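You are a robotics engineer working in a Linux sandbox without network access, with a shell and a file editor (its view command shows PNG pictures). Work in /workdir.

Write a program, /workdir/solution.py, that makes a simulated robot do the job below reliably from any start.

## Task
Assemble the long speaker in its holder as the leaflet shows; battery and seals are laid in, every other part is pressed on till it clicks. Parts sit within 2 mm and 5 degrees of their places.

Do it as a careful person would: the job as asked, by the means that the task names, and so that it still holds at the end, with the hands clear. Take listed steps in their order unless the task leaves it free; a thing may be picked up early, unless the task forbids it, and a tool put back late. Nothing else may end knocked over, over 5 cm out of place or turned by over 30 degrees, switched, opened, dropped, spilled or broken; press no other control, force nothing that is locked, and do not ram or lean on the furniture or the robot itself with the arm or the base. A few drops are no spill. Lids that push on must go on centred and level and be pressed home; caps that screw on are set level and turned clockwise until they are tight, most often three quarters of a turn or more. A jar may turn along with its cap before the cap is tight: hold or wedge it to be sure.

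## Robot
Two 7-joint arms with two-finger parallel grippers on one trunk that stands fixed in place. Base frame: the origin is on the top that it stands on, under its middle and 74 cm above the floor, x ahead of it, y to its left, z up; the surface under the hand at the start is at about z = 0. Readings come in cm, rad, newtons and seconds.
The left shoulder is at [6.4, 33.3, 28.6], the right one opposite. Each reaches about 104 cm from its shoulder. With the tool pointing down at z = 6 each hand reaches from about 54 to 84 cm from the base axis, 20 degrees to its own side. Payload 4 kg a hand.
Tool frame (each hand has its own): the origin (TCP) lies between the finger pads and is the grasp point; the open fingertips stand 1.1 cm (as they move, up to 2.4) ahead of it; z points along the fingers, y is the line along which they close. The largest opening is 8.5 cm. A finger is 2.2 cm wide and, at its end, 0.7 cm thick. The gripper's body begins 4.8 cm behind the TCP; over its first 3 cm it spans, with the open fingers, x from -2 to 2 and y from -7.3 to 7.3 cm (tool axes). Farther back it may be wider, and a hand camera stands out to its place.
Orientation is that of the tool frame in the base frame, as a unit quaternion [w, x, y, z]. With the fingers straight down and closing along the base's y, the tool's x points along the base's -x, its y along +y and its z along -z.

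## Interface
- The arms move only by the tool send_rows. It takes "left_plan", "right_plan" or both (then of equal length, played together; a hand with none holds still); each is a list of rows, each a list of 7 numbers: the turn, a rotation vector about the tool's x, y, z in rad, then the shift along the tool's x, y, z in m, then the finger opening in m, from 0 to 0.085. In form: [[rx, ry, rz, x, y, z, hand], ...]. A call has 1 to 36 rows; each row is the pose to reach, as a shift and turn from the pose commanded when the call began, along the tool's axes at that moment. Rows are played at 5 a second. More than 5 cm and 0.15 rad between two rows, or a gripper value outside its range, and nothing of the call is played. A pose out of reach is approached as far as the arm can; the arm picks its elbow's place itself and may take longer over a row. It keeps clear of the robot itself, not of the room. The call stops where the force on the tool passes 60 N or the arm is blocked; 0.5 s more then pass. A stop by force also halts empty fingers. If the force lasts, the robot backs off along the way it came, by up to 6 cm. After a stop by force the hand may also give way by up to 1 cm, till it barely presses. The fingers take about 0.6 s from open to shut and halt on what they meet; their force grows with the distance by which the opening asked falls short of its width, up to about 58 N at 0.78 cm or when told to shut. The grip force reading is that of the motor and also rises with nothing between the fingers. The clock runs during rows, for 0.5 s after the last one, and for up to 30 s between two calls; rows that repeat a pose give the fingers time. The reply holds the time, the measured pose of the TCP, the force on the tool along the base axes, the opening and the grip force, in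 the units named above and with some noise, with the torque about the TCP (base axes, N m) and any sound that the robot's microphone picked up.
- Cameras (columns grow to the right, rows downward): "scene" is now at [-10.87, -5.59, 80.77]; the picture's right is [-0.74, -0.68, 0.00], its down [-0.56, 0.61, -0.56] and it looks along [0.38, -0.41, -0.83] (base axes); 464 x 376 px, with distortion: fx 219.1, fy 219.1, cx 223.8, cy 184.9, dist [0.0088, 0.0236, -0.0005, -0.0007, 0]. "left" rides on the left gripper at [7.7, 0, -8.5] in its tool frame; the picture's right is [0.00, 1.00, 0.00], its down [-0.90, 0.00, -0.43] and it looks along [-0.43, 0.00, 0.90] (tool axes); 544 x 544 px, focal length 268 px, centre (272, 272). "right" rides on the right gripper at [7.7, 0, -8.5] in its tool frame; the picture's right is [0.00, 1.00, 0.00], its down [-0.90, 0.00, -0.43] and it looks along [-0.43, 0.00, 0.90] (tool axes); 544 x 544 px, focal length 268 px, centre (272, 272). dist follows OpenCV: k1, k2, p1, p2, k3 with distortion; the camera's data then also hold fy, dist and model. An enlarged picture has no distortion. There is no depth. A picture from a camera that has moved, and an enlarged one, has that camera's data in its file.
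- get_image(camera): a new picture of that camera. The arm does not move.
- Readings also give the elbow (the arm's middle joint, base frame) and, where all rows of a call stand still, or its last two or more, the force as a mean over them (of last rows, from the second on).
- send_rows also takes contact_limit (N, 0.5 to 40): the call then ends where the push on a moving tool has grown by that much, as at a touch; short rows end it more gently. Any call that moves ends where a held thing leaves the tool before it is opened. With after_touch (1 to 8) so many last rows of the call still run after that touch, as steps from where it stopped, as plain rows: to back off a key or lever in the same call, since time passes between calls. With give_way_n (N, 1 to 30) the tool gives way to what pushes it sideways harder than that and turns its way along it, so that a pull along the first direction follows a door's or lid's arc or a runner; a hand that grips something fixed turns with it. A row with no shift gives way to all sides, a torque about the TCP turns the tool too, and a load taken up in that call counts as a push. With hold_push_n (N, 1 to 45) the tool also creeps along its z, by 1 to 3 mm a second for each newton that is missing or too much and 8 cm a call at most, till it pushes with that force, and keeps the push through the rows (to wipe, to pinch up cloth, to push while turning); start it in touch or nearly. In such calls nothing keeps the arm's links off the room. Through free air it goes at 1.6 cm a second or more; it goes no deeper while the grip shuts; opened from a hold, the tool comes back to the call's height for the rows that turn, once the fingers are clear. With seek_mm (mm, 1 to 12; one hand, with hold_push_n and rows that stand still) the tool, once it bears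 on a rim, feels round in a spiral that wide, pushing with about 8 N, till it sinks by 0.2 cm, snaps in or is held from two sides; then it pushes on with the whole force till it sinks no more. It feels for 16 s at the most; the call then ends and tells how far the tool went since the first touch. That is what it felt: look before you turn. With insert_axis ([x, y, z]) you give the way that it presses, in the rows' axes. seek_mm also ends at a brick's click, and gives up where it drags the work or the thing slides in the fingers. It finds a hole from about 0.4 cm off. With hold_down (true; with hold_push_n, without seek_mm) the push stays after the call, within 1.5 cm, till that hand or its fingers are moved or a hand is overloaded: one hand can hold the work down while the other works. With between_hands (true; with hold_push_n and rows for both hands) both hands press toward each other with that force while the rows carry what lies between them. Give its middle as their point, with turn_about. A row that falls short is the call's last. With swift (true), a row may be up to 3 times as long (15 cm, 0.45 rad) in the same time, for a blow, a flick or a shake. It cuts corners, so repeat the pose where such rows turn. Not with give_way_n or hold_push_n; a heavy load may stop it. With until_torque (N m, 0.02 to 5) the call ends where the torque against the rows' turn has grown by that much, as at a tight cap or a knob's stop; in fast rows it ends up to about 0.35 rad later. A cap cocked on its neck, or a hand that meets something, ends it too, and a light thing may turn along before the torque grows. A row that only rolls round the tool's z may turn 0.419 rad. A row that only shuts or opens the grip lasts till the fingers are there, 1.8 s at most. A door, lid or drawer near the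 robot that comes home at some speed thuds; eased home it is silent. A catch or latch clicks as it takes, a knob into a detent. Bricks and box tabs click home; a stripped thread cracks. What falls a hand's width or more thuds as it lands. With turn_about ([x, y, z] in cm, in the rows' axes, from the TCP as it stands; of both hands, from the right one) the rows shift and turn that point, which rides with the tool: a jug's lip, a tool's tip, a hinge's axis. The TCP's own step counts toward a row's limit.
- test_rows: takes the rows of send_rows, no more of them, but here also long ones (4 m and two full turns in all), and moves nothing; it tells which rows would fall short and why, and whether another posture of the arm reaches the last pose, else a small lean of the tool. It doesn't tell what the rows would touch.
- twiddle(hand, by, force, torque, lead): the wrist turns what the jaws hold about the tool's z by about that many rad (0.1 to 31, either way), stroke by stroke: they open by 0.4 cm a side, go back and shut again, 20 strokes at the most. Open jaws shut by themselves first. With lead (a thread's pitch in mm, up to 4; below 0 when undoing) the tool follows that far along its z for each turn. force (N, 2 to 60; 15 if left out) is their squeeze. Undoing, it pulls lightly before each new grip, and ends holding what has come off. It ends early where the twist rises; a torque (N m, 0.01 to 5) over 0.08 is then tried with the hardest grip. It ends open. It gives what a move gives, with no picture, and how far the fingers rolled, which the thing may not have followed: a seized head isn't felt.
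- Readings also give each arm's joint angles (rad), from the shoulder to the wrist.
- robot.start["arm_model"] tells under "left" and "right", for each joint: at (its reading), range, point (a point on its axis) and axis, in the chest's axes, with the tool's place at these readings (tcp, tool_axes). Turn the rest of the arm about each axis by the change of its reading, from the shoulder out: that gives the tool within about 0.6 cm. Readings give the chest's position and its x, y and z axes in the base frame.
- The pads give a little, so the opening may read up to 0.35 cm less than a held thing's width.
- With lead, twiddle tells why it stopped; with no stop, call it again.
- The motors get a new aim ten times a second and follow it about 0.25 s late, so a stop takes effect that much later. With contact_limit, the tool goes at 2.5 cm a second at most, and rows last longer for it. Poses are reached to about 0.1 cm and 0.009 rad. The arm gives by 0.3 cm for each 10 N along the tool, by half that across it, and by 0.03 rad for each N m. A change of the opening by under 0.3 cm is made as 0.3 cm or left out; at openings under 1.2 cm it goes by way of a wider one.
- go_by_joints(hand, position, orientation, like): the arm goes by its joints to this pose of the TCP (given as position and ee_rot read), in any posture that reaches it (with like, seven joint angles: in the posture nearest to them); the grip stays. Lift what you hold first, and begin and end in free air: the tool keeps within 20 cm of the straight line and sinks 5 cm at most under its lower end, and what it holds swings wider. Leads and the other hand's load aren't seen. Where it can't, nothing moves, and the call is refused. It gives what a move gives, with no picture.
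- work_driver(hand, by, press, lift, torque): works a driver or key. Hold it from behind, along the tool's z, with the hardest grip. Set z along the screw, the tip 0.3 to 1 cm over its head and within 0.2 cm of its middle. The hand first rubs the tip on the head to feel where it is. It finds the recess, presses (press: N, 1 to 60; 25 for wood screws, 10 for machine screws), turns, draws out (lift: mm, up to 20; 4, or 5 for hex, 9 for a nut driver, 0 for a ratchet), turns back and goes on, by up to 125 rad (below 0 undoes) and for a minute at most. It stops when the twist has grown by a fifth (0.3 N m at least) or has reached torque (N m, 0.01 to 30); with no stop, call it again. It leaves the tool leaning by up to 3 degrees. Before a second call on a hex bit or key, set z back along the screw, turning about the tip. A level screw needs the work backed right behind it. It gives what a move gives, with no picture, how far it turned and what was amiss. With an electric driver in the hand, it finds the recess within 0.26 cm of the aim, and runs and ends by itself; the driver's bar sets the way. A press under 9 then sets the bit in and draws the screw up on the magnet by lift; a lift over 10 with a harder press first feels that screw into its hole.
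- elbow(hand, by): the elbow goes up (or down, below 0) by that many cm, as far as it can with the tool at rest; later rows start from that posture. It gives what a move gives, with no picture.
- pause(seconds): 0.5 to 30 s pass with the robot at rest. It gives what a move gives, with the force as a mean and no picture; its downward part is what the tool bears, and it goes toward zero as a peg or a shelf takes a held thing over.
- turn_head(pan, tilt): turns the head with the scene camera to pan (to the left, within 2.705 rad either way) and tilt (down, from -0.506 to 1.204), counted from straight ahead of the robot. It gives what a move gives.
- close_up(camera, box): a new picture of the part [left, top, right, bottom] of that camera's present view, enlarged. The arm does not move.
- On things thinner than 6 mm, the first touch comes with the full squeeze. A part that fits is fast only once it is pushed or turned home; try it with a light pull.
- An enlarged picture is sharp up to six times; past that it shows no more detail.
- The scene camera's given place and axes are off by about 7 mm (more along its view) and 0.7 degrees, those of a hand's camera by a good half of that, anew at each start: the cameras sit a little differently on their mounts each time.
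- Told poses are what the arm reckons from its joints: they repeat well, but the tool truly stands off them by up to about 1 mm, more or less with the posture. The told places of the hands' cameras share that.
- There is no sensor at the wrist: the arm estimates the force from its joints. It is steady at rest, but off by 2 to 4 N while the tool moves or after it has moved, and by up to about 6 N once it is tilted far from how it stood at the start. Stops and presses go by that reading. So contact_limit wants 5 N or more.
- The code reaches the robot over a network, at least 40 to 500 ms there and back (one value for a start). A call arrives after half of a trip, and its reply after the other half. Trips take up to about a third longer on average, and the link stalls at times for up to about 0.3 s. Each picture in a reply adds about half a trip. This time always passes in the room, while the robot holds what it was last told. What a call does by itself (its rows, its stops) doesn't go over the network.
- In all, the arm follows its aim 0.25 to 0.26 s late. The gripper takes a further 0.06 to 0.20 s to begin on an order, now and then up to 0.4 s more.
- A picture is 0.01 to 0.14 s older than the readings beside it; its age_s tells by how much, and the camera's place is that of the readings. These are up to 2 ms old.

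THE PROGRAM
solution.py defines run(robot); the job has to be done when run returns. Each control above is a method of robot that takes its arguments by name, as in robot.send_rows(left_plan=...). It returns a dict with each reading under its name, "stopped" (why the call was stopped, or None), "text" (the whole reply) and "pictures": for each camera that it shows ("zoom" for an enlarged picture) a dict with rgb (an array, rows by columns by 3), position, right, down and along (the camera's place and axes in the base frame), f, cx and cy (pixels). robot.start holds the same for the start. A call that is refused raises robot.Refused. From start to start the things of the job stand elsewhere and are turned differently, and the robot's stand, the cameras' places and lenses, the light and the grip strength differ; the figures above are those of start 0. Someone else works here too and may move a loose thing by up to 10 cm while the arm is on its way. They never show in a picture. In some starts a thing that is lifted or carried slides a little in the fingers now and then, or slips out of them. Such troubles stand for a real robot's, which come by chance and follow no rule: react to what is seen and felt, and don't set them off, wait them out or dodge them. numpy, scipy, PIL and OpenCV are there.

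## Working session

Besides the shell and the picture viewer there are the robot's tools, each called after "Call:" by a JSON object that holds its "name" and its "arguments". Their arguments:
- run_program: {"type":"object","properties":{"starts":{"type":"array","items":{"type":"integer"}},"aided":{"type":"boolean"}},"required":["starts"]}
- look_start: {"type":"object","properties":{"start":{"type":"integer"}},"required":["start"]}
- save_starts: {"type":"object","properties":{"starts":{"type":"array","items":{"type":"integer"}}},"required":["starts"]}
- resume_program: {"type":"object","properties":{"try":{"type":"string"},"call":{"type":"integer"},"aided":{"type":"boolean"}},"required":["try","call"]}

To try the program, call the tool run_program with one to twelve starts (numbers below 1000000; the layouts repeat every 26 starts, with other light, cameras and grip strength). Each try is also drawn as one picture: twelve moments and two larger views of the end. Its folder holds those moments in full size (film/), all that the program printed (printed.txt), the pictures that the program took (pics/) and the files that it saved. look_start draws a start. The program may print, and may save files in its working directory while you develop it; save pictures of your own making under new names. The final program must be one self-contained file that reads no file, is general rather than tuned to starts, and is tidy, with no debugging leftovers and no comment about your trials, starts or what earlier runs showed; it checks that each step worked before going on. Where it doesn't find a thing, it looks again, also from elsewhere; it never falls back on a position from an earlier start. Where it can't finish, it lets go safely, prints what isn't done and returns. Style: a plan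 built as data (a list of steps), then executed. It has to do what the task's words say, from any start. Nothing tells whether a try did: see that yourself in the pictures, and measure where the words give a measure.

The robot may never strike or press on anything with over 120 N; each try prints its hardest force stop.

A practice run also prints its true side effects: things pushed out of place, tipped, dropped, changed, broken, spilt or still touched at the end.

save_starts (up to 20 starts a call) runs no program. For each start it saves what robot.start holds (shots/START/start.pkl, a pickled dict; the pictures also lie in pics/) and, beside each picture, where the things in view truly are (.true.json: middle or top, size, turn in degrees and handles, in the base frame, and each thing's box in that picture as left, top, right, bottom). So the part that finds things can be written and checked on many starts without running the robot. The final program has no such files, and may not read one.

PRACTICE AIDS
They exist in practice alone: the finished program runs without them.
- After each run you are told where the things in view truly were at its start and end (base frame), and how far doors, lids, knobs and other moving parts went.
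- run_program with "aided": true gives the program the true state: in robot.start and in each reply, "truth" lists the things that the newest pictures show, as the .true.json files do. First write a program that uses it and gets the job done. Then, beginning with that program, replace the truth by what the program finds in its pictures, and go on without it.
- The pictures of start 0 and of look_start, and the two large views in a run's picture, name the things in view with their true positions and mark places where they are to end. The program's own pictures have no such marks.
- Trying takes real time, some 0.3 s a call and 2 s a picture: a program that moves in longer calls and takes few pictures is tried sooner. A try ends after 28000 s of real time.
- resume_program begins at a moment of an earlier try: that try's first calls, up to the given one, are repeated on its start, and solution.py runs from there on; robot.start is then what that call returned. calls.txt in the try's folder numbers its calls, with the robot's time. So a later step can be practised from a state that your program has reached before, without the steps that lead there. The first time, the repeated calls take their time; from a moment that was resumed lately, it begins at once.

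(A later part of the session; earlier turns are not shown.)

```bash
cd /workdir && cat src/e_room.py src/f_survey.py
```

```text
# ---------------------------------------------------------------- keeping clear of things

TRUNK = Shape(50.0, *(rod(x, y, 12.2, 0, 33) for x, y, _ in SHOULDER.values()), rod(0, 0, 11.8, 0, 8),
              Block(-2, 0, 19.4, 6.4, 6.5, 11.5), Block(-1.5, 0, 7, 4, 11, 35), Block(-6, 0, 10, 4, 35, 65),
              Block(-10, 0, 22, 22, 65, 95))
IDLE_ARM = Shape(50.0, rod(0, 0, 14.8, 22, 76))
# The walls, the shelf and the neighbouring job, in the holder's frame.
SURROUNDINGS = Shape(50.0, Block(81.5, 0, 40, 200, 0, 200), Block(0, 64.5, 300, 40, 0, 200), Block(42, -79, 80, 80, 0, 200),
                     Block(-39.7, 7.5, 20, 28, 0, 5), Block(-31.2, 7.5, 1.5, 21, 0, 14.8), Block(-85, 10, 80, 40, 0, 12),
                     Block(-80, 34, 90, 22, 0, 33))
LEAFLET = Shape(0.6, Block(0, 0, 42, 30.6, -0.6, 0, edges="top"))
LEAFLET_SLANT = np.radians(60)
DETOURS = (0, 0.6, 1.5, 2.2, 3, 4, 5, -2, 6, 7.5, -4, 10, -7, 14, -10, 18, 23, 28, 34)


def leaflet_frame(foot):
    """The leaflet's pose from that of the middle of its lower edge."""
    slant = Rotation.from_euler("x", LEAFLET_SLANT).as_matrix()
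    return foot @ pose(slant @ (0, 15.3, 0), slant)


def clearance(balls, things):
    """The least distance from the balls (x, y, z, radius) to any of the (shape, frame) pairs, up to 3 cm."""
    least = 3.0
    for shape, frame in things:
        centres = carry(inverse(frame), balls[:, :3])
        near = np.maximum(shape.low - centres, centres - shape.high).max(1) < balls[:, 3] + least
        if near.any():
            least = min(least, (shape.distance(centres[near]) - balls[near, 3]).min())
    return least


def placed(frame, balls):
    return np.c_[carry(frame, balls[:, :3]), balls[:, 3]]


def room_for(side, tool, balls, things):
    """The clearance of the hand's balls and of its arm at a tool pose."""
    idle = IDLE_ARM, pose(SHOULDER[side] * (1, -1, 0))
    return clearance(np.vstack([placed(tool, balls), arm_balls(side, joints_for(side, tool))]), [idle, *things])


def as_balls(points, radius=0.0):
    return np.c_[points, np.full(len(points), radius)]


@cache
def balls_of(shape):
    """Points all over a shape's bounding box, as balls."""
    return as_balls(grid(shape.low, shape.high, 1.5))


def bottom(tool, balls):
    return (placed(tool, balls) @ (0, 0, 1, -1)).min()


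def lifted(side, tool, balls, things, floor):
    """The tool pose raised till the hand is over the floor, or as far towards that as there is room."""
    needed = min(room_for(side, tool, balls, things), 1.0) - 0.2
    while bottom(tool, balls) < floor:
        higher = shifted(tool, 1.5 * UP)
        if not reaches(side, higher, 6) or room_for(side, higher, balls, things) < needed:
            break
        tool = higher
    return tool


def postures(stops, stride):
    """Joint angles along straight lines through the stops, the first one left out."""
    return [joints for first, last in zip(stops, stops[1:])
            for joints in np.linspace(first, last, int(np.abs(last - first)[:6].max() / stride) + 2)[1:]]


def bends(first, last):
    """Lists of postures to pass between two others: none, then ever wider and higher ones."""
    yield []
    chance = np.random.default_rng(0)
    for size in np.linspace(0.1, 1, 150):
        for count in (1, 2):
            on_line = first + np.sort(chance.random((count, 1)), axis=0) * (last - first)
            aside = chance.normal((0, -0.5, 0, 0, 0, 0.3, 0), (0.4, 0.4, 0, 0.6, 0.3, 0.4, 0.5), (count, 7))
            yield list(np.clip(on_line + size * aside, np.r_[JOINT_LOW[:6], -9], np.r_[JOINT_HIGH[:6], 9]))


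def swing_route(hand, goal, balls, things, floor):
    """A tool pose over the hand, and postures from there to over the goal; none where there is no way."""
    ends = [lifted(hand.side, tool, balls, things, floor) for tool in (hand.pose, goal)]
    first, last = (joints_for(hand.side, tool) for tool in ends)
    first[6] += hand.winding()
    lowest = min(floor - 1, *(bottom(tool, balls) - 0.5 for tool in ends))
    spare = [room_for(hand.side, tool, balls, things) - 0.2 for tool in ends]

    def clear(joints):
        tool = tool_at(hand.side, joints)
        needed = min(2.0, *(room + 3 * np.abs(joints - end)[:6].max() for room, end in zip(spare, (first, last))))
        return bottom(tool, balls) > lowest and room_for(hand.side, tool, balls, things) > needed

    for stops in ([first, *between_ends, last] for between_ends in bends(first, last)):
        if all(clear(joints) for count in (5, 50) for a, b in zip(stops, stops[1:]) for joints in np.linspace(a, b, count)):
            return ends[0], postures(stops, 0.9)
    return ends[0], []


def safe_height(side, tool, balls, things, floor, margin, detours):
    """The tool pose moved up or down as little as it takes to be in reach and clear of everything, if it can be."""
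    lowest = floor + tool[2, 3] - bottom(tool, balls)
    for change in detours:
        there = at_height(tool, max(lowest, tool[2, 3]) + change)
        if there[2, 3] >= lowest and reaches(side, there, 6) and room_for(side, there, balls, things) > margin:
            return there
    return None


def courses(hand, goal):
    """Lists of tool poses from the hand to the goal: the straight one, then ever longer ones with a bend."""
    start, joints = hand.pose, joints_for(hand.side, goal) - joints_for(hand.side, hand.pose)
    spin = joints[0] - joints[6] + hand.winding()
    spin += (yaw_of(goal) - yaw_of(start) - spin + np.pi) % (2 * np.pi) - np.pi
    tilt = step_of(inverse(start) @ pose(start[:3, 3], turn("z", -spin) @ goal[:3, :3]))
    height = min(start[2, 3], goal[2, 3])
    first, last = np.r_[start[:2, 3], 0], np.r_[goal[:2, 3], 1]
    strides = np.array([2, 2, 0.1 / max(abs(spin), np.linalg.norm(tilt), 0.01)])

    def through(*stops):
        marks = [a + (b - a) * share for a, b in zip(stops, stops[1:])
                 for share in np.linspace(0, 1, int(np.abs((b - a) / strides).max()) + 1, endpoint=False)]
        return [flat_pose(x, y, height, spin * share) @ pose(axes=start[:3, :3]) @ nudge(tilt * share)
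                for x, y, share in [*marks, last]]

    yield through(first, last)
    bends = [np.array([x, y]) for x in range(12, 53, 8) for y in range(-72, 73, 8)]
    bends.sort(key=lambda bend: np.linalg.norm(bend - first[:2]) ** 2 + np.linalg.norm(bend - last[:2]) ** 2)
    for bend in bends[:50]:
        yield through(first, np.r_[bend, 0.5], last)
        yield through(first, np.r_[bend, 0], np.r_[bend, 1], last)


def route(hand, goal, balls, things, floor):
    """Tool poses from over the hand to over the goal, each at a safe height; none where there is no way."""
    for (margin, detours), course in product(((0.8, DETOURS[:11]), (0.8, DETOURS), (0.1, DETOURS)), courses(hand, goal)):
        way = list(takewhile(lambda tool: tool is not None,
                             (safe_height(hand.side, tool, balls, things, floor, margin, detours) for tool in course)))
        if len(way) == len(course):
            return [at_height(tool, max(near[2, 3] for near in way[max(k - 2, 0):k + 3])) for k, tool in enumerate(way)]
    return []


# ---------------------------------------------------------------- choosing how to hold a part

LEANS = np.radians([0, 5, -5, 10, -10, 15, -15, 20, -20, 25, -25, 30, -30, 35, 40, 45, 50])
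HOVER = 4.5
APPROACH = 0.7
PAD = grid(np.array([-1.1, 0, -2]), np.array([1.1, 0, 0]), 0.05)


@dataclass(frozen=True, eq=False)
class Hold:
    """One way to hold a part: the hand, the grip, the lean about the closing line and the tool's pose in the part's frame."""
    side: str
    grip: Grip
    lean: float
    tool: np.ndarray

    @property
    def cost(self):
        return (self.lean / (0.2 if self.lean > 0 else 0.15)) ** 2 + self.grip.cost

    def resembles(self, other):
        return other is not None and self.side == other.side and np.abs(self.tool - other.tool).max() < 0.25


def tool_on(grip, flip, lean):
    """The tool's pose in a grip, with the camera on one side or, if flipped, on the other."""
    axes = turn("z", grip.direction + (np.pi / 2 if flip else -np.pi / 2)) @ DOWN @ turn("y", lean)
    pad = (PAD + tip_ahead(grip.width) * UP) @ axes.T
    height = grip.low - pad[:, 2].min()
    patch = pad[pad[:, 2] + height <= grip.high].mean(0)
    return pose((grip.x - patch[0], grip.y - patch[1], height), axes)


@cache
def holds_of(kind, grips):
    return [Hold(side, grip, lean, tool_on(grip, flip, lean)) for lean in LEANS for side in SHOULDER for grip in grips
            if grip.leans[0] <= abs(lean) <= grip.leans[1]
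            for flip in (False, True) if not flip or grip.x or grip.y or kind.turns == 1]


def twins(kind, frame):
    """The frames in which the part looks as it does in this one."""
    return [frame @ flat_pose(0, 0, 0, 2 * np.pi * k / kind.turns) for k in range(kind.turns)]


def turned_over(kind, frame):
    return turned_about(frame, kind.shape.middle, np.pi * frame[:3, 0])


def ways_up(kind, frame):
    return [frame, turned_over(kind, frame)] if kind.reversible else [frame]


def twin_like(kind, frame, other):
    """Of all the frames in which the part looks as in this one, the one that is turned most like the other."""
    frame = max(ways_up(kind, frame), key=lambda way: way[:3, 2] @ other[:3, 2])
    axes, step = frame[:3, :3].T @ other[:3, :3], 1e-6 if kind.turns == ROUND else 2 * np.pi / kind.turns
    return frame @ flat_pose(0, 0, 0, step * round(np.arctan2(axes[1, 0] - axes[0, 1], axes[0, 0] + axes[1, 1]) / step))


def grip_on(skin, low, aside):
    """A grip along x on a skin's points, down to a height and aside of the origin; none where it would not hold."""
    under = skin[(np.abs(skin[:, 1] - aside) < 1.15) & (skin[:, 2] > low - 0.05)]
    inner = under[(np.abs(under[:, 1] - aside) < 0.85) & (under[:, 2] > low + 0.27)]
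    if len(inner) < 8 or not np.ptp(under[:, 0]) - 0.15 < np.ptp(inner[:, 0]) < WIDE_OPEN - APPROACH:
        return None
    patches = [inner[side * inner[:, 0] > (side * inner[:, 0]).max() - 0.07, 1:] for side in BOTH]
    start, end = np.max([patch.min(0) for patch in patches], 0), np.min([patch.max(0) for patch in patches], 0)
    width, (y, height) = np.ptp(inner[:, 0]), (start + end) / 2
    skew = np.linalg.norm(np.maximum(start - end, 0)) / max(width, 0.1)
    cost = 25 * skew + 12 * max(0.8 - (max(end[1], height) - low), 0) + 0.5 * abs(y) + 1.5 * abs(y - aside)
    return None if skew > 0.6 else Grip(inner[:, 0].min() + width / 2, ALONG, round(width, 1), low, max(end[1], height),
                                        seats=False, y=aside, cost=cost)


def grabs(kind, frame):
    """Holds by which a part can be taken however it lies: a ring by its wall, the others by opposite sides."""
    shape = kind.shape
    if kind is SEAL:
        holds = [replace(hold, tool=twin @ hold.tool) for hold in holds_of(kind, kind.grips) for twin in twins(kind, np.eye(4))]
        return [hold for hold in holds if (frame @ hold.tool)[2, 2] < -0.7]
    level = facing(frame[:3, 2])[:, 1] if kind.turns == ROUND else frame[:3, np.abs(frame[2, :3]).argmin()]
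    holds = []
    for yaw in np.arctan2(level[1], level[0]) + np.arange(0, np.pi, np.pi / 12):
        base = inverse(frame) @ flat_pose(*carry(frame, shape.middle)[:2], 0, yaw)
        skin = carry(inverse(base), shape.skin)
        lows = np.linspace(skin[:, 2].min() + 0.05, skin[:, 2].max() - 0.45, 4)
        grips = (grip_on(skin, low, share * shape.radius) for low in lows for share in (0, 0.3, -0.3, 0.6, -0.6))
        for grip, flip, lean in product(filter(None, grips), (False, True), LEANS[np.r_[0, 3:17]]):
            holds += [Hold(side, grip, lean, base @ tool_on(grip, flip, lean)) for side in SHOULDER]
    return holds


def straddles(kind, frame, hold):
    """Whether the open fingers come down clear of the part itself."""
    balls = placed(frame @ hold.tool, gripper_balls(round(hold.grip.width + APPROACH, 2)))
    return clearance(np.vstack([balls + (0, 0, height, 0) for height in (0, 0.3, 0.7)]), [(kind.shape, frame)]) > 0.15


def turned_up(kind, frame, hold):
    """The part's frame after the hold has turned it as far towards upright as the hand can lean."""
    def turned(way):
        axis, up = (frame @ hold.tool)[:3, 1], way[:3, 2]
        angle = (np.arctan2(np.cross(up, UP) @ axis, up[2] - (up @ axis) * axis[2]) + 2.2) % (2 * np.pi) - 2.2
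        return nudge(np.r_[0, 0, 0, axis * np.clip(angle, -0.66 - hold.lean, 1.19 - hold.lean)]) @ frame

    return min(map(turned, ways_up(kind, frame)), key=lambda result: lean_of(kind, result))


def lean_of(kind, frame):
    """How far the part is from upright."""
    return min(tilt_of(frame), np.pi - tilt_of(frame)) if kind.reversible else tilt_of(frame)


def landing(kind, frame, hold):
    """The part's frame, turned as it is, over the origin and as low as the table lets the hold go; and its drop."""
    frame = shifted(frame, -np.r_[carry(frame, kind.shape.middle)[:2], carry(frame, kind.shape.skin)[:, 2].min()])
    drop = -min(0, *(bottom(frame @ hold.tool, gripper_balls(round(hold.grip.width + more, 2))) for more in (0, 1.0)))
    return shifted(frame, drop * UP), drop


def strain(side, tool, opening, things, needed):
    """How awkward it is to bring the tool straight down to a pose; infinite where it cannot be done."""
    path = [shifted(tool, height * UP) for height in (0, HOVER + 2, 1.2, 3)]
    if not all(reaches(side, there) for there in path[:2]):
        return np.inf
    balls, room = gripper_balls(round(opening, 2)), 3.0
    for there in path:
        room = min(room, room_for(side, there, balls, things))
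        if room < needed or bottom(there, balls) < -0.1:
            return np.inf
    joints, wrist_room = joints_for(side, tool), room_for(side, path[1], balls[balls[:, 3] > 2.5], things)
    return (2 * max(0.6 - room, 0) + 40 * max(min(needed + 0.4, 0.1) - room, 0) + 0.7 * (3 - wrist_room)
            + 2 * max(abs(joints[6]) - 2, 0) ** 2 + 6 * max(0.8 - joints[3], 0) + 5 * max(abs(joints[0]) - 1.7, 0))


def best_twin(hold, frames, opening, things, needed, wrist=None):
    """The strain and the frame of the handiest of a part's twin frames, for the last joint at that angle if given."""
    costs = [strain(hold.side, frame @ hold.tool, opening, things, needed)
             + (0 if wrist is None else 0.3 * abs(joints_for(hold.side, frame @ hold.tool)[6] - wrist)) for frame in frames]
    return min(costs), frames[int(np.argmin(costs))]


# ---------------------------------------------------------------- finding things on the table

# For each colour: the logarithms of red and of blue over green (up to twice these), their leeway, and green's range.
COLOURS = {"orange": ((0.5, -0.65), 0.4, 40, 230), "red": ((0.6, -0.12), 0.4, 12, 160),
           "blue": ((-0.45, 0.38), 0.42, 30, 230), "green": ((-0.65, -0.45), 0.45, 30, 210),
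           "copper": ((0.35, -0.55), 0.5, 25, 261), "black": ((0, -0.03), 0.3, 0, 145),
           "white": ((0, -0.05), 0.27, 90, 261)}
FIRST_OUTLOOKS = [(side, pose((38.3, y, 43.5), turn("z", np.pi) @ DOWN))
                  for side, y in (("right", -25), ("right", -10), ("left", 10), ("right", -35))]


@cache
def outlooks():
    """Hands and tool poses from which to look over the table."""
    return [(side, pose(SHOULDER[side] * (1, 1, 0) + turn("z", swing) @ (out, 0, height), turn("z", swing + yaw) @ DOWN))
            for side in SHOULDER for swing in np.linspace(-2.1, 2.1, 15)
            for out, height in ((27, 26), (27, 38), (37, 38), (44, 24), (54, 20)) for yaw in (np.pi, 2.1, -2.1, 1.2, -1.2)]


def in_sight(tool, spots, things):
    """How well the camera on a tool at this pose would see each of the spots, from 0 to 1."""
    camera, spots = tool @ MOUNT, spots + 0.5 * UP
    local, rays = carry(inverse(camera), spots), camera[:3, 3] - spots
    worth = (np.abs(local[:, :2]).max(1) < 0.9 * local[:, 2]) * np.clip(55 * rays[:, 2] / (rays ** 2).sum(1), 0, 1) ** 2
    for shape, frame in [(gripper_shape(WIDE_OPEN), tool), *things]:
        back, seen = inverse(frame), worth > 0
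        worth[seen] *= ~shape.hides(carry(back, camera[:3, 3]), carry(back, spots[seen]), 0.2)
    return worth


def likely_places(view, shape, turns, spots):
    """Frames on the table among the spots where the view's edges are like those of the shape; the best first."""
    cell = 0.13 if shape.radius < 6 else 0.3
    low, high = spots[:, :2].min(0) - shape.radius - 1, spots[:, :2].max(0) + shape.radius + 1
    axes = [a + cell * np.arange(fft.next_fast_len(int((b - a) / cell))) for a, b in zip(low, high)]
    cells = np.stack(np.meshgrid(*axes), axis=-1)
    points, directions = shape.edges_seen(1e4 * UP)
    yaws = np.linspace(0, 2 * np.pi / turns, 1 if turns == ROUND else int(min(3 * shape.radius / cell, 72) / turns), endpoint=False)
    spectra = np.zeros((len(yaws), *cells.shape[:2]), np.complex64)
    layers = np.round(points[:, 2] / 0.7)
    for here in (layers == layer for layer in set(layers) if (layers == layer).mean() > 0.15):
        field = edge_spectrum(view, np.dstack([cells, np.full(cells.shape[:2], points[here, 2].mean())]))
        for spectrum, yaw in zip(spectra, yaws):
            back = turn("z", -yaw)
            spectrum += field * pattern_spectrum(points[here] @ back / cell, directions[here] @ back, field.shape)
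    scores = fft.ifft2(spectra).real
    best = scores.max(0)
    peaks = np.argwhere((best == cv2.dilate(best, np.ones((9, 9)))) & (best > 0.08 * len(points)))
    frames = [flat_pose(*cells[row, column], 0, yaws[scores[:, row, column].argmax()])
              for row, column in sorted(peaks, key=lambda peak: -best[tuple(peak)])]
    return [frame for frame in frames if np.linalg.norm(spots - frame[:3, 3], axis=1).min() < 2.2]


def edge_spectrum(view, points):
    """The spectrum of the unexplained edges that the view shows on a flat grid of points."""
    pixels = view.project(points)
    edges = edge_field(sample(view.tone, pixels)) * view.unexplained(pixels)[..., None]
    return fft.fft2(cv2.GaussianBlur(edges, (0, 0), 0.9).view(np.complex64)[..., 0])


def pattern_spectrum(points, directions, size):
    """What to multiply an edge spectrum by, to match it with edges at these points of its grid."""
    pattern = np.zeros(size, np.complex64)
    columns, rows, _ = np.rint(points).astype(int).T
    np.add.at(pattern, (rows, columns), -doubled(directions) @ (1, 1j))
    return fft.fft2(pattern).conj()


def colours_fit(view, shape, frame):
    """Whether the shape's faces are in view and have their colours, glare aside."""
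    eye = carry(inverse(frame), view.eye)
    for colour, points in shape.paint.items():
        points = carry(frame, points[~shape.hides(eye, points)])
        seen = view.shows(points)
        if len(points) < 5:
            continue
        if seen.sum() <= 0.4 * len(seen):
            return False
        red, green, blue = sample(view.rgb, view.project(points[None, seen]))[0].T + 5.0
        hue, leeway, darkest, brightest = COLOURS[colour]
        off = np.linalg.norm(np.log([red / green, blue / green]).T[:, None] - np.outer(np.linspace(1, 2, 9), hue), axis=2)
        if np.mean((off.min(1) < leeway) & (darkest < green) & (green < brightest)) < 0.3:
            return False
    return True


def sightings(view, shape, turns, spots):
    """Fits of the shape to unknown things that the view shows upright on the table; the best borne out first."""
    likely = (frame for frame in likely_places(view, shape, turns, spots)
              if clearance(as_balls(carry(frame, [shape.high[2] * UP])), view.known) > 0.25 and colours_fit(view, shape, frame))
    frames = [fit([view], shape, frame, lying_leeway(turns), reach=0.3).frame for frame in islice(likely, 6)]
    return sorted((Fit(frame, view.evidence(shape, frame)) for frame in frames), key=lambda found: -found.match)


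def locate(view, kind, frame):
    """Fits the kind to what lies upright near the frame, and tells how well the view bears that out."""
    frame = find([view], kind.shape, frame, lying_leeway(kind.turns)).frame
    return Fit(frame, view.evidence(kind.shape, frame))


def recognise(view, kind, place):
    """The best fit of the kind to what lies upright on the table near the place."""
    spots = place * (1, 1, 0) + lattice(*[np.linspace(-0.6, 0.6, 5) * kind.shape.radius] * 2)
    fits = [locate(view, kind, seen.frame @ flat_pose(0, 0, 0, yaw))
            for seen in sightings(view, kind.shape, kind.turns, spots)[:1]
            for yaw in ((0, np.pi) if kind.turns == 1 else (0,))]
    return max(fits, key=lambda found: found.match, default=Fit(pose(place), 0.0))


def lying_leeway(turns):
    """How far a thing on the table may be from where it seems to lie."""
    return 0.3, 0.3, 0.03, 0.003, 0.003, 0.08 * (turns != ROUND)


def lattice(xs, ys):
    return np.array([(x, y, 0) for x in xs for y in ys], float)
```

```bash
cd /workdir && cat src/f_tumbled.py src/g_scene.py
```

```text
# ---------------------------------------------------------------- finding a part that has fallen

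PATCH, CELLS_PER_RADIUS = 80, 16


def odd_places(view):
    """Places where the view shows unexplained edges that run in more than one direction, each with a strength."""
    field = edge_field(view.tone)
    view.unexplained(np.zeros((1, 1, 2)))
    field *= cv2.erode(view.mask, np.ones((3, 3)))[..., None]
    field *= np.linalg.norm(field, axis=2, keepdims=True)
    amount, bias = (cv2.GaussianBlur(part, (0, 0), 9) for part in (np.linalg.norm(field, axis=2), field))
    strength = amount - np.linalg.norm(bias, axis=2)
    peaks = np.argwhere((strength == cv2.dilate(strength, np.ones((21, 21)))) & (strength > 0.04))
    return [(view.spot_behind(peak[::-1]), strength[tuple(peak)]) for peak in peaks]


@cache
def aspects(kind):
    """How a kind looks from all sides: the axes of each view, the spectra of the edges in it, and their lengths."""
    shape, views = kind.shape, []
    for polar in np.linspace(0, np.pi, 19 if kind.turns == ROUND else 13):
        count = 1 if kind.turns == ROUND else max(4 * round(6 * np.sin(polar)) // kind.turns, 1)
        views += [turn("z", 2 * np.pi * k / count / kind.turns) @ turn("y", polar) for k in range(count)]
    spectra, lengths = [], []
    for axes in views:
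        points, directions = shape.edges_seen(shape.middle + 30 * axes[:, 2])
        points, directions = (points - shape.middle) @ axes, directions @ axes
        points *= 30 / (30 - points[:, 2:]) * CELLS_PER_RADIUS / shape.radius
        spectra.append(pattern_spectrum(points, directions, (PATCH, PATCH)))
        lengths.append((directions[:, :2] ** 2).sum())
    return views, np.array(spectra), np.array(lengths)


def guesses(view, kind, place):
    """Frames near the place, turned any way, in which the kind's edges are like those in the view; the best first."""
    shape, (views, spectra, lengths), scored = kind.shape, aspects(kind), []
    steps = (np.arange(PATCH) - PATCH / 2) * shape.radius / CELLS_PER_RADIUS
    cells = np.stack(np.meshgrid(steps, steps, [0]), axis=-1)[:, :, 0]
    view, near = view.among([]), np.linalg.norm(cells, axis=2) < shape.radius + 0.5
    view.tone = cv2.GaussianBlur(view.tone, (0, 0), 0.3 * (steps[1] - steps[0]) * view.focal / view.depth(place))
    for roll in np.linspace(0, 2 * np.pi, 30, endpoint=False):
        plane = pose(place, facing(view.eye - place) @ turn("z", roll))
        scores = fft.ifft2(edge_spectrum(view, carry(plane, cells)) * spectra).real[:, near]
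        scored += [(score.max() / np.sqrt(length), plane, cells[near][score.argmax()], axes)
                   for score, length, axes in zip(scores, lengths, views)]
    chosen = []
    for _, plane, middle, axes in sorted(scored, key=lambda entry: -entry[0]):
        frame = plane @ pose(middle, axes.T) @ pose(-shape.middle)
        if all(angle_between(twin_like(kind, frame, other), other) > 0.4 for other in chosen):
            chosen.append(frame)
            yield frame


def rested(view, shape, frame):
    """The frame moved along the line of sight to the nearest place where the shape rests on something."""
    middle, skin = carry(frame, shape.middle), carry(frame, shape.skin)
    sight = unit(middle - view.eye)
    steps = np.arange(-7, 0.01, 0.07) / -sight[2] - skin[:, 2].min() / sight[2]
    slim = (skin + (middle - skin) * (1, 1, 0) * 0.12 / shape.radius)[::len(skin) // 300 + 1]
    near = [thing for thing in view.known[1:] if clearance(as_balls(middle + np.outer(steps, sight), shape.radius), [thing]) < 0]
    free = np.array([clearance(as_balls(slim + step * sight), near) > -0.05 for step in steps])
    return shifted(frame, min(steps[free & ~np.r_[free[1:], False]], key=abs, default=0) * sight)


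def squared(kind, frame):
    """The frame turned about the part's middle so that those of its axes that are nearly level are quite so."""
    up = frame[2, :3]
    sizes = np.r_[[np.hypot(*up[:2])] * 2, abs(up[2])] if kind.turns == ROUND else np.abs(up)
    nearly_up = frame[:3, :3] @ unit(up * (sizes > 0.33))
    return turned_about(frame, kind.shape.middle, -np.arccos(min(nearly_up[2], 1)) * facing(nearly_up)[:, 1])


def refined(view, shape, frame):
    """Fits the shape to what lies near the frame, however it is turned, and sets it on what is under it."""
    frame = rested(view, shape, frame)
    for depth, swing in ((0.7, 0.12), (0.05, 0.05)):
        middle = carry(frame, shape.middle)
        leeway, pivot = (0.12, 0.12, depth, swing, swing, swing), pose(middle, facing(view.eye - middle))
        frame = rested(view, shape, find([view], shape, frame, leeway, pivot, max(0.02 * shape.radius, 0.05)).frame)
    return frame


def merit(view, shape, frame):
    """How much more speaks for the shape lying in this frame than against it."""
    return (view.support(shape, frame)[1] - 0.35).sum() * shape.spacing * min(view.evidence(shape, frame) / 0.4, 1)


def realigned(view, shape, frame, leeway=(0.2, 0.2, 0.1, 0, 0, 0.06)):
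    """Fits the shape to what lies near the frame, leaning as it does there."""
    frame = rested(view, shape, frame)
    return find([view], shape, frame, leeway, pose(carry(frame, shape.middle))).frame


def right_way_round(view, kind, frame, likely_up):
    """The frame of a domed part or that turned over: a rounded end is shaded differently at its rim, a flat one is not."""
    shape, sight = kind.shape, unit(view.eye - frame[:3, 3])
    away, facing_eye = sorted((frame, turned_over(kind, frame)), key=lambda way: way[:3, 2] @ sight)
    if facing_eye[:3, 2] @ sight < 0.35:
        return max(away, facing_eye, key=lambda way: way[:3, 2] @ likely_up)
    circle = np.array([turn("z", angle)[:, 0] for angle in np.linspace(0, 2 * np.pi, 96, endpoint=False)])
    rings = np.array([(shape.high[0] - inset) * circle + shape.high[2] * UP for inset in (0.45, 0.35, 0.25, 0.08)])
    tones, places = (values.reshape(4, 16, 6, 3).mean(2) for values in (sample(view.tone, view.project(carry(facing_eye, rings))), rings))
    uneven = tones - places @ np.linalg.lstsq(places[:3].reshape(-1, 3), tones[:3].reshape(-1, 3), rcond=None)[0]
    return facing_eye if np.median(np.linalg.norm(uneven[3] - uneven[2], axis=1)) > 0.052 else away


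def identify(view, kind, place, earlier=None):
    """The best fit of the kind to what lies near the place, however it lies; a square lie is the likelier one.

    An earlier look, as a view and the frame found in it, has its say too.
    """
    shape = kind.shape
    frames = [recognise(view, kind, place).frame, *(refined(view, shape, frame) for frame in islice(guesses(view, kind, place), 7))]
    frames = sorted(frames, key=lambda frame: -merit(view, shape, frame))[:3]
    frames += [realigned(view, shape, earlier[1])] if earlier else []
    squares = [realigned(view, shape, realigned(view, shape, squared(kind, frame)), (0.05, 0.05, 0.01, 0, 0, 0.02))
               for frame in frames]
    merits = np.array([merit(view, shape, frame) for frame in frames + squares])
    if earlier:
        merits += [merit(earlier[0], shape, realigned(earlier[0], shape, frame)) for frame in frames + squares]
    frame = (frames + squares)[np.argmax(merits * np.repeat([1, 1.2], len(frames)))]
    frame = min(ways_up(kind, frame), key=tilt_of)
    if kind.domed:
        frame = right_way_round(view, kind, frame, earlier[1][:3, 2] if earlier else UP)
    return Fit(frame, view.evidence(shape, frame) * colours_fit(view, shape, frame))


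# ---------------------------------------------------------------- the plan

@dataclass(frozen=True)
class Step:
    """A part and its seat (x, y, z of its underside) in the shell's frame.

    Once it is less than entry over the seat it is past every edge that could catch it. A part that does not click is
    only laid in; a ring goes over a collar of the given radius.
    """
    name: str
    kind: Kind
    seat: tuple
    entry: float
    free_along: bool = False
    clicks: bool = True
    collar: float = 0.0


PLAN = [
    Step("battery", BATTERY, (-5.0, 0, 1.2), 0.35, clicks=False),
    Step("battery clip", CLIP, (-3.6, 0, 1.9), 0.3, free_along=True),
    Step("board", BOARD, (4.8, 0, 1.8), 0.35),
    Step("module", MODULE, (2.1, 0, 1.96), 0.27, free_along=True),
    Step("baffle", BAFFLE, (0, 0, 4.23), 0.35),
    Step("first seal", SEAL, (-6.6, 0, 5.23), 0.55, clicks=False, collar=1.8),
    Step("second seal", SEAL, (2.8, 0, 5.23), 0.55, clicks=False, collar=1.8),
    Step("first driver", DRIVER, (-6.6, 0, 3.78), 0.45),
    Step("second driver", DRIVER, (2.8, 0, 3.78), 0.45),
    Step("bass disc", DISC, (-1.9, 0, 4.73), 0.3),
    Step("button", BUTTON, (7.6, -1.5, 5.35), 0.4),
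    Step("knob", KNOB, (7.6, 1.1, 5.35), 0.4),
    Step("grille", GRILLE, (-1.9, 0, 5.23), 0.35),
]


@cache
def assembly(steps):
    """The shell with the parts of these steps in their seats."""
    return Shape(0.1, *SHELL.blocks, *(block.moved(*step.seat) for step in steps for block in step.kind.shape.blocks))


@cache
def in_holder(steps):
    return Shape(0.15, *assembly(steps).blocks, *HOLDER.blocks)


# ---------------------------------------------------------------- what lies where

REGRIP_COST, CLEARING_COST = 5.0, 20.0
UPRIGHT = 0.04


@dataclass(eq=False)
class Part:
    """A loose part. One that has fallen keeps the view in which it was found; a doubtful one may be something else."""
    kind: Kind
    frame: np.ndarray
    view: View = None
    doubtful: bool = False
    lost: bool = False

    @property
    def middle(self):
        return carry(self.frame, self.kind.shape.middle)


class Scene:
    """The furniture, the shell with the steps done so far, and the loose parts that have been seen."""

    def __init__(self):
        self.furniture = [(TRUNK, np.eye(4))]
        self.bench, self.shell = None, None
        self.loose, self.done, self.decoys = [], (), []

    def things(self, without=None):
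        built = [] if self.shell is None else [(assembly(self.done), self.shell), (HOLDER, self.shell)]
        return self.furniture + built + [(part.kind.shape, part.frame) for part in self.loose if part is not without]

    def obstacles(self, without):
        """The things as a passing hand takes them: all but the furniture are solid boxes."""
        return self.furniture + [(shape.hull, frame) for shape, frame in self.things(without)[len(self.furniture):]]

    def parts(self, kind):
        return [part for part in self.loose if part.kind is kind]

    def missing(self, kind):
        return sum(step.kind is kind for step in PLAN[len(self.done):]) > len(self.parts(kind))

    def over_shell(self, place):
        return HOLDER.box.outside(carry(inverse(self.shell), place)) < 0

    def align(self, view):
        """Puts the shell where this view shows it, so that what else the view shows fits in with it."""
        found = find([view], in_holder(self.done), self.shell, (0.25, 0.25, 0.02, 0, 0, 0.003), grain=0.08)
        if found.match > 0.45 and len(view.edges(in_holder(self.done), found.frame)[0]) > 80:
            self.shell = on_table(found.frame)

    def taken(self, kind, frame):
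        """Whether something known lies at the frame that could be mistaken for a part of this kind."""
        seats = [self.shell @ pose(step.seat) for step in self.done if step.kind is kind]
        return any(gap(other, frame) < 1.2 for other in [*seats, *self.decoys, *(part.frame for part in self.loose)])

    def table_spots(self):
        """Places on the table where a part might lie."""
        spots = carry(self.bench, lattice(range(-30, 58, 3), range(-33, 41, 3)))
        fixed = [*self.furniture, (HOLDER, self.shell)]
        return spots[[clearance(np.array([[*spot[:2], 0.5, 0]]), fixed) > 0.2 for spot in spots]]

    def shell_spots(self):
        """Places on the holder and the shell where a part might have fallen, each as high as what is there."""
        spots = lattice(np.arange(-11, 11.1, 2.75), (-4.3, 0, 4.3)) + 0.8 * UP
        for block in assembly(self.done).blocks:
            spots[:, 2] = np.maximum(spots[:, 2], block.top * (block.outside(spots) < 0))
        return carry(self.shell, spots)

    def free_frames(self, part, lie, room):
        """For each place on the table, the nearest first, the frames in which the part has that much room in that lie."""
        shape, things = part.kind.shape, self.things(part)
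        places = carry(self.bench, lattice(range(-24, 41, 4), range(-24, 21, 4)))
        for place in sorted(places, key=lambda place: np.linalg.norm(place - [part.middle, self.shell[:3, 3]], axis=1).sum()):
            if clearance(as_balls([place]), things) > room:
                frames = [flat_pose(*place, yaw) @ lie for yaw in np.arange(0, 2 * np.pi, np.pi / 12)]
                yield [frame for frame in frames if clearance(placed(frame, balls_of(shape)), things) > room]

    def spot_for(self, part, first, lie=np.eye(4), second=None):
        """A frame at which the first hold can lay the part down in that lie, and the second can take it up."""
        things, start = self.things(part), joints_for(first.side, part.frame @ first.tool)
        for frames in chain(self.free_frames(part, lie, 2.8), self.free_frames(part, lie, 1.2)):
            for frame in sorted(frames, key=lambda frame: np.abs(joints_for(first.side, frame @ first.tool) - start).max()):
                if best_twin(first, [frame], first.grip.width + 1.0, things, 0.8)[0] < 1.5 and (second is None or best_twin(
                        second, twins(part.kind, frame) if tilt_of(lie) < UPRIGHT else [frame],
                        second.grip.width + 1.0, things, 0.8)[0] < 1.5):
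                    return frame
        return None

    def pick_strain(self, hold, part, frames, slack=0.0):
        """Loose things may be brushed aside for a pick, but not the shell or the holder."""
        inside = CAVITY.outside(carry(inverse(self.shell), part.middle)) < 0
        things = [*self.things(part), (THICK_WALLS if inside else SHELL.hull, self.shell)]
        needed = (-0.03 if self.over_shell(part.middle) else -0.3) - slack
        return best_twin(hold, frames, hold.grip.width + APPROACH, things, needed)

    def seat_strain(self, hold, step, part, wrist=None):
        if not hold.grip.seats:
            return np.inf, None
        frames = twins(step.kind, self.shell @ pose(step.seat + hold.grip.drop * UP))[:1 if hold.grip.slide else None]
        return best_twin(hold, frames, hold.grip.width + hold.grip.slack, self.things(part), -0.03, wrist)
```

```bash
cd /workdir && sed -n 1,300p src/h_job.py
```

```text
# ---------------------------------------------------------------- doing the job

ATTEMPTS = 10
LOOKS = 6


class Search:
    """Tells where the way into a seat most likely is, given the places where the part caught."""

    def __init__(self, free_along):
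        self.spots = np.stack(np.meshgrid(*[np.linspace(-0.4, 0.4, 81)] * 2), axis=-1).reshape(-1, 2)
        self.odds = np.exp(-(self.spots ** 2).sum(1) / (2 * 0.1 ** 2))
        self.window = np.array([np.inf if free_along else 0.055, 0.055])
        self.hops_left = 12 if free_along else 30

    def next_after(self, missed):
        self.hops_left -= 1
        if self.hops_left < 0:
            raise Trouble("it does not go in")
        self.odds *= 1 - 0.95 * np.exp(-(((self.spots - missed) / self.window) ** 4).sum(1))
        return self.spots[self.odds.argmax()]


def wiping_path(centre, radius):
    """Tool poses that sweep the corners of the shut fingertips round a circle, each no lower than at the centre."""
    corners = np.array([(1.1 * x, 0.72 * y, tip_ahead(0)) for x in BOTH for y in BOTH]) @ centre[:3, :3].T
    path = []
    for angle in np.linspace(0, 4 * np.pi, 33):
        places = np.outer(np.arange(0, 2, 0.02), turn("z", angle)[:, 0]) - corners.mean(0) * (1, 1, 0)
        radii = np.linalg.norm((places[:, None] + corners)[..., :2], axis=2)
        last = (radii.max(1) < min(1.4 + 0.15 * angle, radius)).sum()
        outer = radii[last] > min(1.5, radii[last].max() - 0.3)
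        path.append(shifted(centre, places[last] + (corners[:, 2].min() - corners[outer, 2].min()) * UP))
    return path


@dataclass
class Way:
    """A part, the frame of it that a hold is to take, and the spot where it is laid down if not at its seat."""
    cost: float
    part: Part
    frame: np.ndarray
    hold: Hold
    spot: np.ndarray = None


def unfinished(lean, before):
    """The cost of setting a part down at a lean, from which it falls either upright or into another lie."""
    if lean < 0.45:
        return 15 * lean ** 2
    return 10 + 3 * lean + 30 * max(lean - 1.5, 0) if lean < before - 0.5 else 35


class Job:
    def __init__(self, robot):
        self.scene = Scene()
        self.hands = {side: Hand(robot, side) for side in SHOULDER}
        self.hand = None
        self.hold, self.picked_from, self.failed_holds, self.pressed_in_vain = None, None, [], False
        self.spots, self.unseen, self.tried = None, None, []
        self.shell = None

    # -- moving about

    def travel(self, hand, goal):
        """Takes the hand to the goal: an empty one high and by the joints, a full one along a low line if it can."""
        balls, things = gripper_balls(round(hand.width, 1)), self.scene.obstacles(hand.part)
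        if hand.part:
            balls = np.vstack([balls, placed(hand.held, balls_of(hand.part.kind.shape))])
        floor = 26 if self.scene.shell is None else 2.5 if hand.part else 10
        far = np.abs(joints_for(hand.side, goal) - hand.joints).max() > 0.35
        tipping = abs(goal[2, 2] - hand.pose[2, 2]) > 0.3
        swings, glides = [(self.swing, max(floor, 5) + more) for more in (0, 10, 20)], [(self.glide, floor)]
        moves = swings + glides if far and (tipping or not hand.part) else glides + swings
        if not any(move(hand, goal, balls, things, height) for move, height in moves):
            raise Trouble(f"there is no way for the {hand.side} hand")

    @staticmethod
    def glide(hand, goal, balls, things, floor):
        way = route(hand, goal, balls, things, min(floor, max(bottom(tool, balls) for tool in (hand.pose, goal))))
        stops = [way[0], *way, way[-1], goal] if way else []
        for first in range(0, len(stops), 12):
            hand.lift_elbow()
            try:
                hand.go(*stops[first:first + 12], stride=1.5 if hand.part else 3.0)
            except OutOfReach:
                return False
        return bool(way)

    @staticmethod
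    def swing(hand, goal, balls, things, floor):
        start, way = swing_route(hand, goal, balls, things, floor)
        if way and (start[2, 3] > hand.pose[2, 3] or not hand.part and abs(hand.opening - hand.width) > 0.3):
            hand.go(start)
        arrived = bool(way) and all(map(hand.swing_to, way))
        if arrived:
            hand.go(goal)
        return arrived

    def park(self, hand):
        """Folds the arm up, turned away from the other one as far as the room allows."""
        outward = np.sign(SHOULDER[hand.side][1])
        for swing in outward * np.arange(1.3, -0.3, -0.15):
            tool = pose(SHOULDER[hand.side] + turn("z", swing) @ (27, 0, 10), turn("z", swing + np.pi) @ DOWN)
            if room_for(hand.side, tool, gripper_balls(WIDE_OPEN), self.scene.things()) >= 3:
                return self.travel(hand, tool)

    def bring(self, side, opening, goal):
        """Brings the empty hand of that side to the goal, with the other one out of its way."""
        hand = self.hands[side]
        if self.hand is not hand:
            self.park(self.hands["left" if side == "right" else "right"])
            self.hand = hand
        if hand.mount_error is None:
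            hand.calibrate()
        hand.opening = opening
        self.travel(hand, goal)
        return hand

    # -- finding things

    def find_workplace(self):
        """Finds the shell in its holder and the leaflet behind it, then the parts."""
        scene = self.scene
        for side, tool in FIRST_OUTLOOKS:
            overview = self.bring(side, WIDE_OPEN, tool).look_round()
            view, spots = overview.among(scene.things()), lattice(range(6, 61, 3), range(-75, 46, 3))
            for seen in sightings(view, SHELL_IN_HOLDER, 2, spots[view.shows(spots)])[:2]:
                if self.confirm_workplace(view, seen.frame):
                    self.spots = scene.table_spots()
                    self.unseen = np.ones(len(self.spots))
                    return self.take_stock(overview)
        raise Trouble("the holder and the leaflet are not to be seen")

    def confirm_workplace(self, overview, frame):
        scene = self.scene
        view = self.hand.look_at(SHELL_IN_HOLDER, frame, 1, scene.things())
        holder = find([view], SHELL_IN_HOLDER, frame, (0.3, 0.3, 0.03, 0.002, 0.002, 0.02))
        ways_round = [on_table(holder.frame) @ flat_pose(0, 0, 0, yaw) for yaw in (0, np.pi)]
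        bench = max(ways_round, key=lambda way: way[0, 1])
        foot = bench @ pose((0, 23, 0))
        leaflet = find([overview], LEAFLET, leaflet_frame(foot), (3, 1.5, 0.01, 0.002, 0.002, 0.05), foot, 0.3)
        if min(holder.match, leaflet.match) < 0.5:
            return False
        view = view.among([(Shape(9.0, SHELL.blocks[0]), bench)])
        scene.shell = max(ways_round, key=lambda way: fit([view], FITTINGS, way, (0.1, 0.1, 0.03, 0, 0, 0.005)).match)
        scene.bench = bench
        scene.furniture += [(SURROUNDINGS, bench), (LEAFLET, leaflet.frame)]
        return True

    def survey(self, kinds, fallen=None):
        """Looks over the table from one place after another till no part of these kinds is missing."""
        for look in range(LOOKS):
            if (look or not fallen) and not any(map(self.scene.missing, kinds)):
                return
            things, balls = self.scene.things(), gripper_balls(WIDE_OPEN)
            free = [(side, tool) for side, tool in outlooks()
                    if reaches(side, tool) and room_for(side, tool, balls, things) >= 3]
            worth = [in_sight(tool, self.spots, things) @ self.unseen * (1 if side == self.hand.side else 0.7)
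                     for side, tool in free]
            side, tool = free[np.argmax(worth)]
            self.take_stock(self.bring(side, WIDE_OPEN, tool).look_round(), fallen)

    def search_round(self, place, kind):
        """Forgets what is lost, and looks for a part of that kind however it lies, first near the place."""
        scene = self.scene
        scene.loose = [part for part in scene.loose if not part.lost]
        self.spots, self.tried = np.vstack([scene.table_spots(), scene.shell_spots()]), []
        self.unseen = 0.03 + np.exp(-(np.linalg.norm(self.spots[:, :2] - place[:2], axis=1) / 10) ** 2)
        self.survey([kind], kind)

    def take_stock(self, overview, fallen=None):
        """Forgets the parts that are gone from the view, and adds the missing ones that it shows."""
        scene = self.scene
        scene.align(overview)
        for part in [part for part in scene.loose if part.view is None]:
            view = overview.among(scene.things(part))
            shown = view.shows(carry(part.frame, part.kind.shape.corners + 0.1 * UP))
            found = locate(view, part.kind, part.frame) if shown.mean() > 0.5 else Fit(part.frame, 0.0)
            if found.match > 0.3:
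                part.frame = on_table(found.frame)
            elif shown.all():
                scene.loose.remove(part)
        for kind in sorted(filter(scene.missing, KINDS), key=lambda kind: kind is fallen):
            (self.pick_out_fallen if kind is fallen else self.pick_out_upright)(overview.among(scene.things()), kind)
        self.unseen *= 1 - 0.9 * in_sight(self.hand.pose, self.spots, scene.things())

    def seen_upright(self, view, kind):
        """The likeliest sightings of a kind that stands on the table."""
        spots = self.spots[view.shows(self.spots + 0.5 * UP) & (self.spots[:, 2] == 0)]
        return [found for found in (sightings(view, kind.shape, kind.turns, spots)[:4] if len(spots) else [])
                if found.match > 0.3 and not self.scene.taken(kind, found.frame)]

    def pick_out_upright(self, view, kind):
        """Takes an enlarged look at each of the likeliest sightings of a kind, and keeps the best ones as parts."""
        scene, looks, seen = self.scene, [], [found.frame for found in self.seen_upright(view, kind)]
        while seen and scene.missing(kind):
            frame, seen = seen[0], [other for other in seen if gap(other, seen[0]) > 1.5]
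            looks.append(recognise(self.hand.look_at(kind.shape, frame, 1.5, scene.things()), kind, frame[:3, 3]))
            for found in sorted(looks, key=lambda found: -found.match):
                if found.match > (0.65 if seen else 0.42) and scene.missing(kind) and not scene.taken(kind, found.frame):
                    scene.loose.append(Part(kind, on_table(found.frame), doubtful=found.match < 0.6))

    def pick_out_fallen(self, view, kind):
        """Takes an enlarged look at the oddest places in the view, and keeps what looks most like the kind."""
        scene, looks = self.scene, []
        fixed, reach = [view.known[0], *scene.furniture], kind.shape.radius
        places = [(carry(found.frame, kind.shape.middle), found.match - 0.45) for found in self.seen_upright(view, kind)]
        places += [(place, strength) for place, strength in odd_places(view) if clearance(as_balls([place]), fixed) > 0.8]
        places = [(place, strength * self.interest(place)) for place, strength in places]
        places = [place for place, interest in sorted(places, key=lambda pair: -pair[1]) if interest > 0]
        while places and len(looks) < 5 and all(found.match < 0.55 for found, _ in looks):
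            place, places = places[0], [other for other in places if np.linalg.norm((other - places[0])[:2]) > reach]
            self.tried.append(place)
            close = self.hand.look_at(kind.shape, pose(place), min(1.5 * reach, reach + 2), scene.things())
            found = identify(close, kind, place)
            looks.append((replace(found, match=found.match * (not scene.taken(kind, found.frame))), close))
        for found, close in sorted(looks, key=lambda look: -look[0].match)[:1]:
            if found.match > 0.42:
                scene.loose.append(Part(kind, found.frame, close, doubtful=found.match < 0.55))

    def interest(self, place):
        """How likely a place is for what is sought: less so where it has been looked for, and on other parts."""
        gaps = np.linalg.norm(self.spots[:, :2] - place[:2], axis=1)
        covered = clearance(as_balls([place]), [(part.kind.shape, part.frame) for part in self.scene.loose]) < 0.4
        doubts = covered + sum(np.linalg.norm((place - other)[:2]) < 2 for other in self.tried)
        return (gaps.min() < 3) * np.sqrt(self.unseen[gaps.argmin()]) * 0.4 ** doubts

    def sight_shell(self, step, things):
        """Finds the shell's frame near the step's seat, as the working hand sees it."""
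        scene = self.scene
        view = self.hand.look_at(SHELL, scene.shell, 0, things)
        leeway = 0.2, 0.2, 0.05, 0.002, 0.002, 0.005
        found = find([view], assembly(scene.done), scene.shell, leeway, scene.shell @ pose(step.seat))
        if found.match < 0.4:
            raise Trouble("the shell is not to be seen")
        self.shell, scene.shell = found.frame, on_table(found.frame)

    def sight_seat(self, step):
        """The frame of a part that lies at the step's seat, and how far it is aside and above; none where none does."""
        scene, shape = self.scene, step.kind.shape
        self.hand.set_opening(WIDE_OPEN)
        self.sight_shell(step, [(shape, scene.shell @ pose(step.seat))] if shape.radius < 6 else [])
        seat = self.shell @ pose(step.seat)
        view = self.hand.look_at(shape, seat, 0.8, [(assembly(scene.done), scene.shell)])
        found = find([view], shape, seat, (0.15, 0.15, 0.15, 0.05, 0.05, 0.03 * (step.kind.turns != ROUND)))
        if found.match < 0.45 or not (colours_fit(view, shape, found.frame) or view.evidence(shape, found.frame) > 0.55):
            return None, np.inf, np.inf
        errors = carry(inverse(seat) @ found.frame, shape.corners * (0.8, 0.8, 0)) - shape.corners * (0.8, 0.8, 0)
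        return found.frame, np.linalg.norm(errors[:, :2], axis=1).max(), errors[:, 2].max()

    # -- choosing holds

    def bother(self, hold):
        """What a hold costs wherever it is used: more with the idle hand, and where the like has failed."""
        return hold.cost + 1.5 * (hold.side != self.hand.side) + 1.2 * sum(map(hold.resembles, self.failed_holds)) ** 2

    def ranked(self, kind, grips, strain_of):
        """The feasible holds with their costs, the cheapest first."""
        costs = {hold: self.bother(hold) + strain_of(hold)[0] for hold in holds_of(kind, grips)}
        return {hold: costs[hold] for hold in sorted(costs, key=costs.get) if costs[hold] < np.inf}

    def ways_to_seat(self, step, part):
        """Ways to pick an upright part: for its seat at once, or to regrip it at a spot."""
        scene, kind = self.scene, part.kind
        picking = self.ranked(kind, kind.grips, lambda hold: scene.pick_strain(hold, part, twins(kind, part.frame)))
        seating = self.ranked(kind, kind.grips, lambda hold: scene.seat_strain(hold, step, part))
        frames = {hold: scene.pick_strain(hold, part, twins(kind, part.frame))[1] for hold in picking}
        ways = [Way(seating[hold] + picking[hold], part, frames[hold], hold) for hold in seating if hold in picking]
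        pairs = [(picking[first] + 2 * seating[second] + REGRIP_COST, first, second)
                 for first in list(picking)[:3] for second in list(seating)[:2]]
        for cost, first, second in sorted(pairs, key=lambda pair: pair[0]):
            if all(cost < way.cost for way in ways) and (spot := scene.spot_for(part, first, second=second)) is not None:
                ways.append(Way(cost, part, frames[first], first, spot))
        return ways

    def ways_to_right(self, part):
        """A way to pick a part however it lies: to turn it towards upright, or to lay it where that can be done."""
        scene, kind, frame = self.scene, part.kind, part.frame
        plans = [(self.bother(hold) + unfinished(lean_of(kind, turned), lean_of(kind, frame)), hold, turned)
                 for hold in grabs(kind, frame) for turned in (turned_up(kind, frame, hold), frame)]
        plans.sort(key=lambda plan: plan[0])
        handiest = next((hold for _, hold, _ in plans if straddles(kind, frame, hold)), None)
        for hopeful in (True, False):
            strains = ((scene.pick_strain(hold, part, [frame])[0], cost, hold, turned) for cost, hold, turned in plans
                       if (turned is not frame) == hopeful and straddles(kind, frame, hold))
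            feasible = [(cost + strain + 8 * drop, hold, lie)
                        for strain, cost, hold, turned in islice((entry for entry in strains if entry[0] < np.inf), 25)
                        for lie, drop in [landing(kind, turned, hold)]]
            for cost, hold, lie in sorted(feasible, key=lambda entry: entry[0])[:4]:
                stuck = lean_of(kind, lie) > max(lean_of(kind, frame) - 0.5, 0.45)
                if (spot := scene.spot_for(part, hold, lie, handiest if stuck else None)) is not None:
                    return [Way(cost + REGRIP_COST, part, frame, hold, spot)]
        return []

    def ways_to_clear(self, part):
        """Ways to take a neighbour away that lies close to the part."""
        scene, ways, balls = self.scene, [], placed(part.frame, balls_of(part.kind.shape))
```

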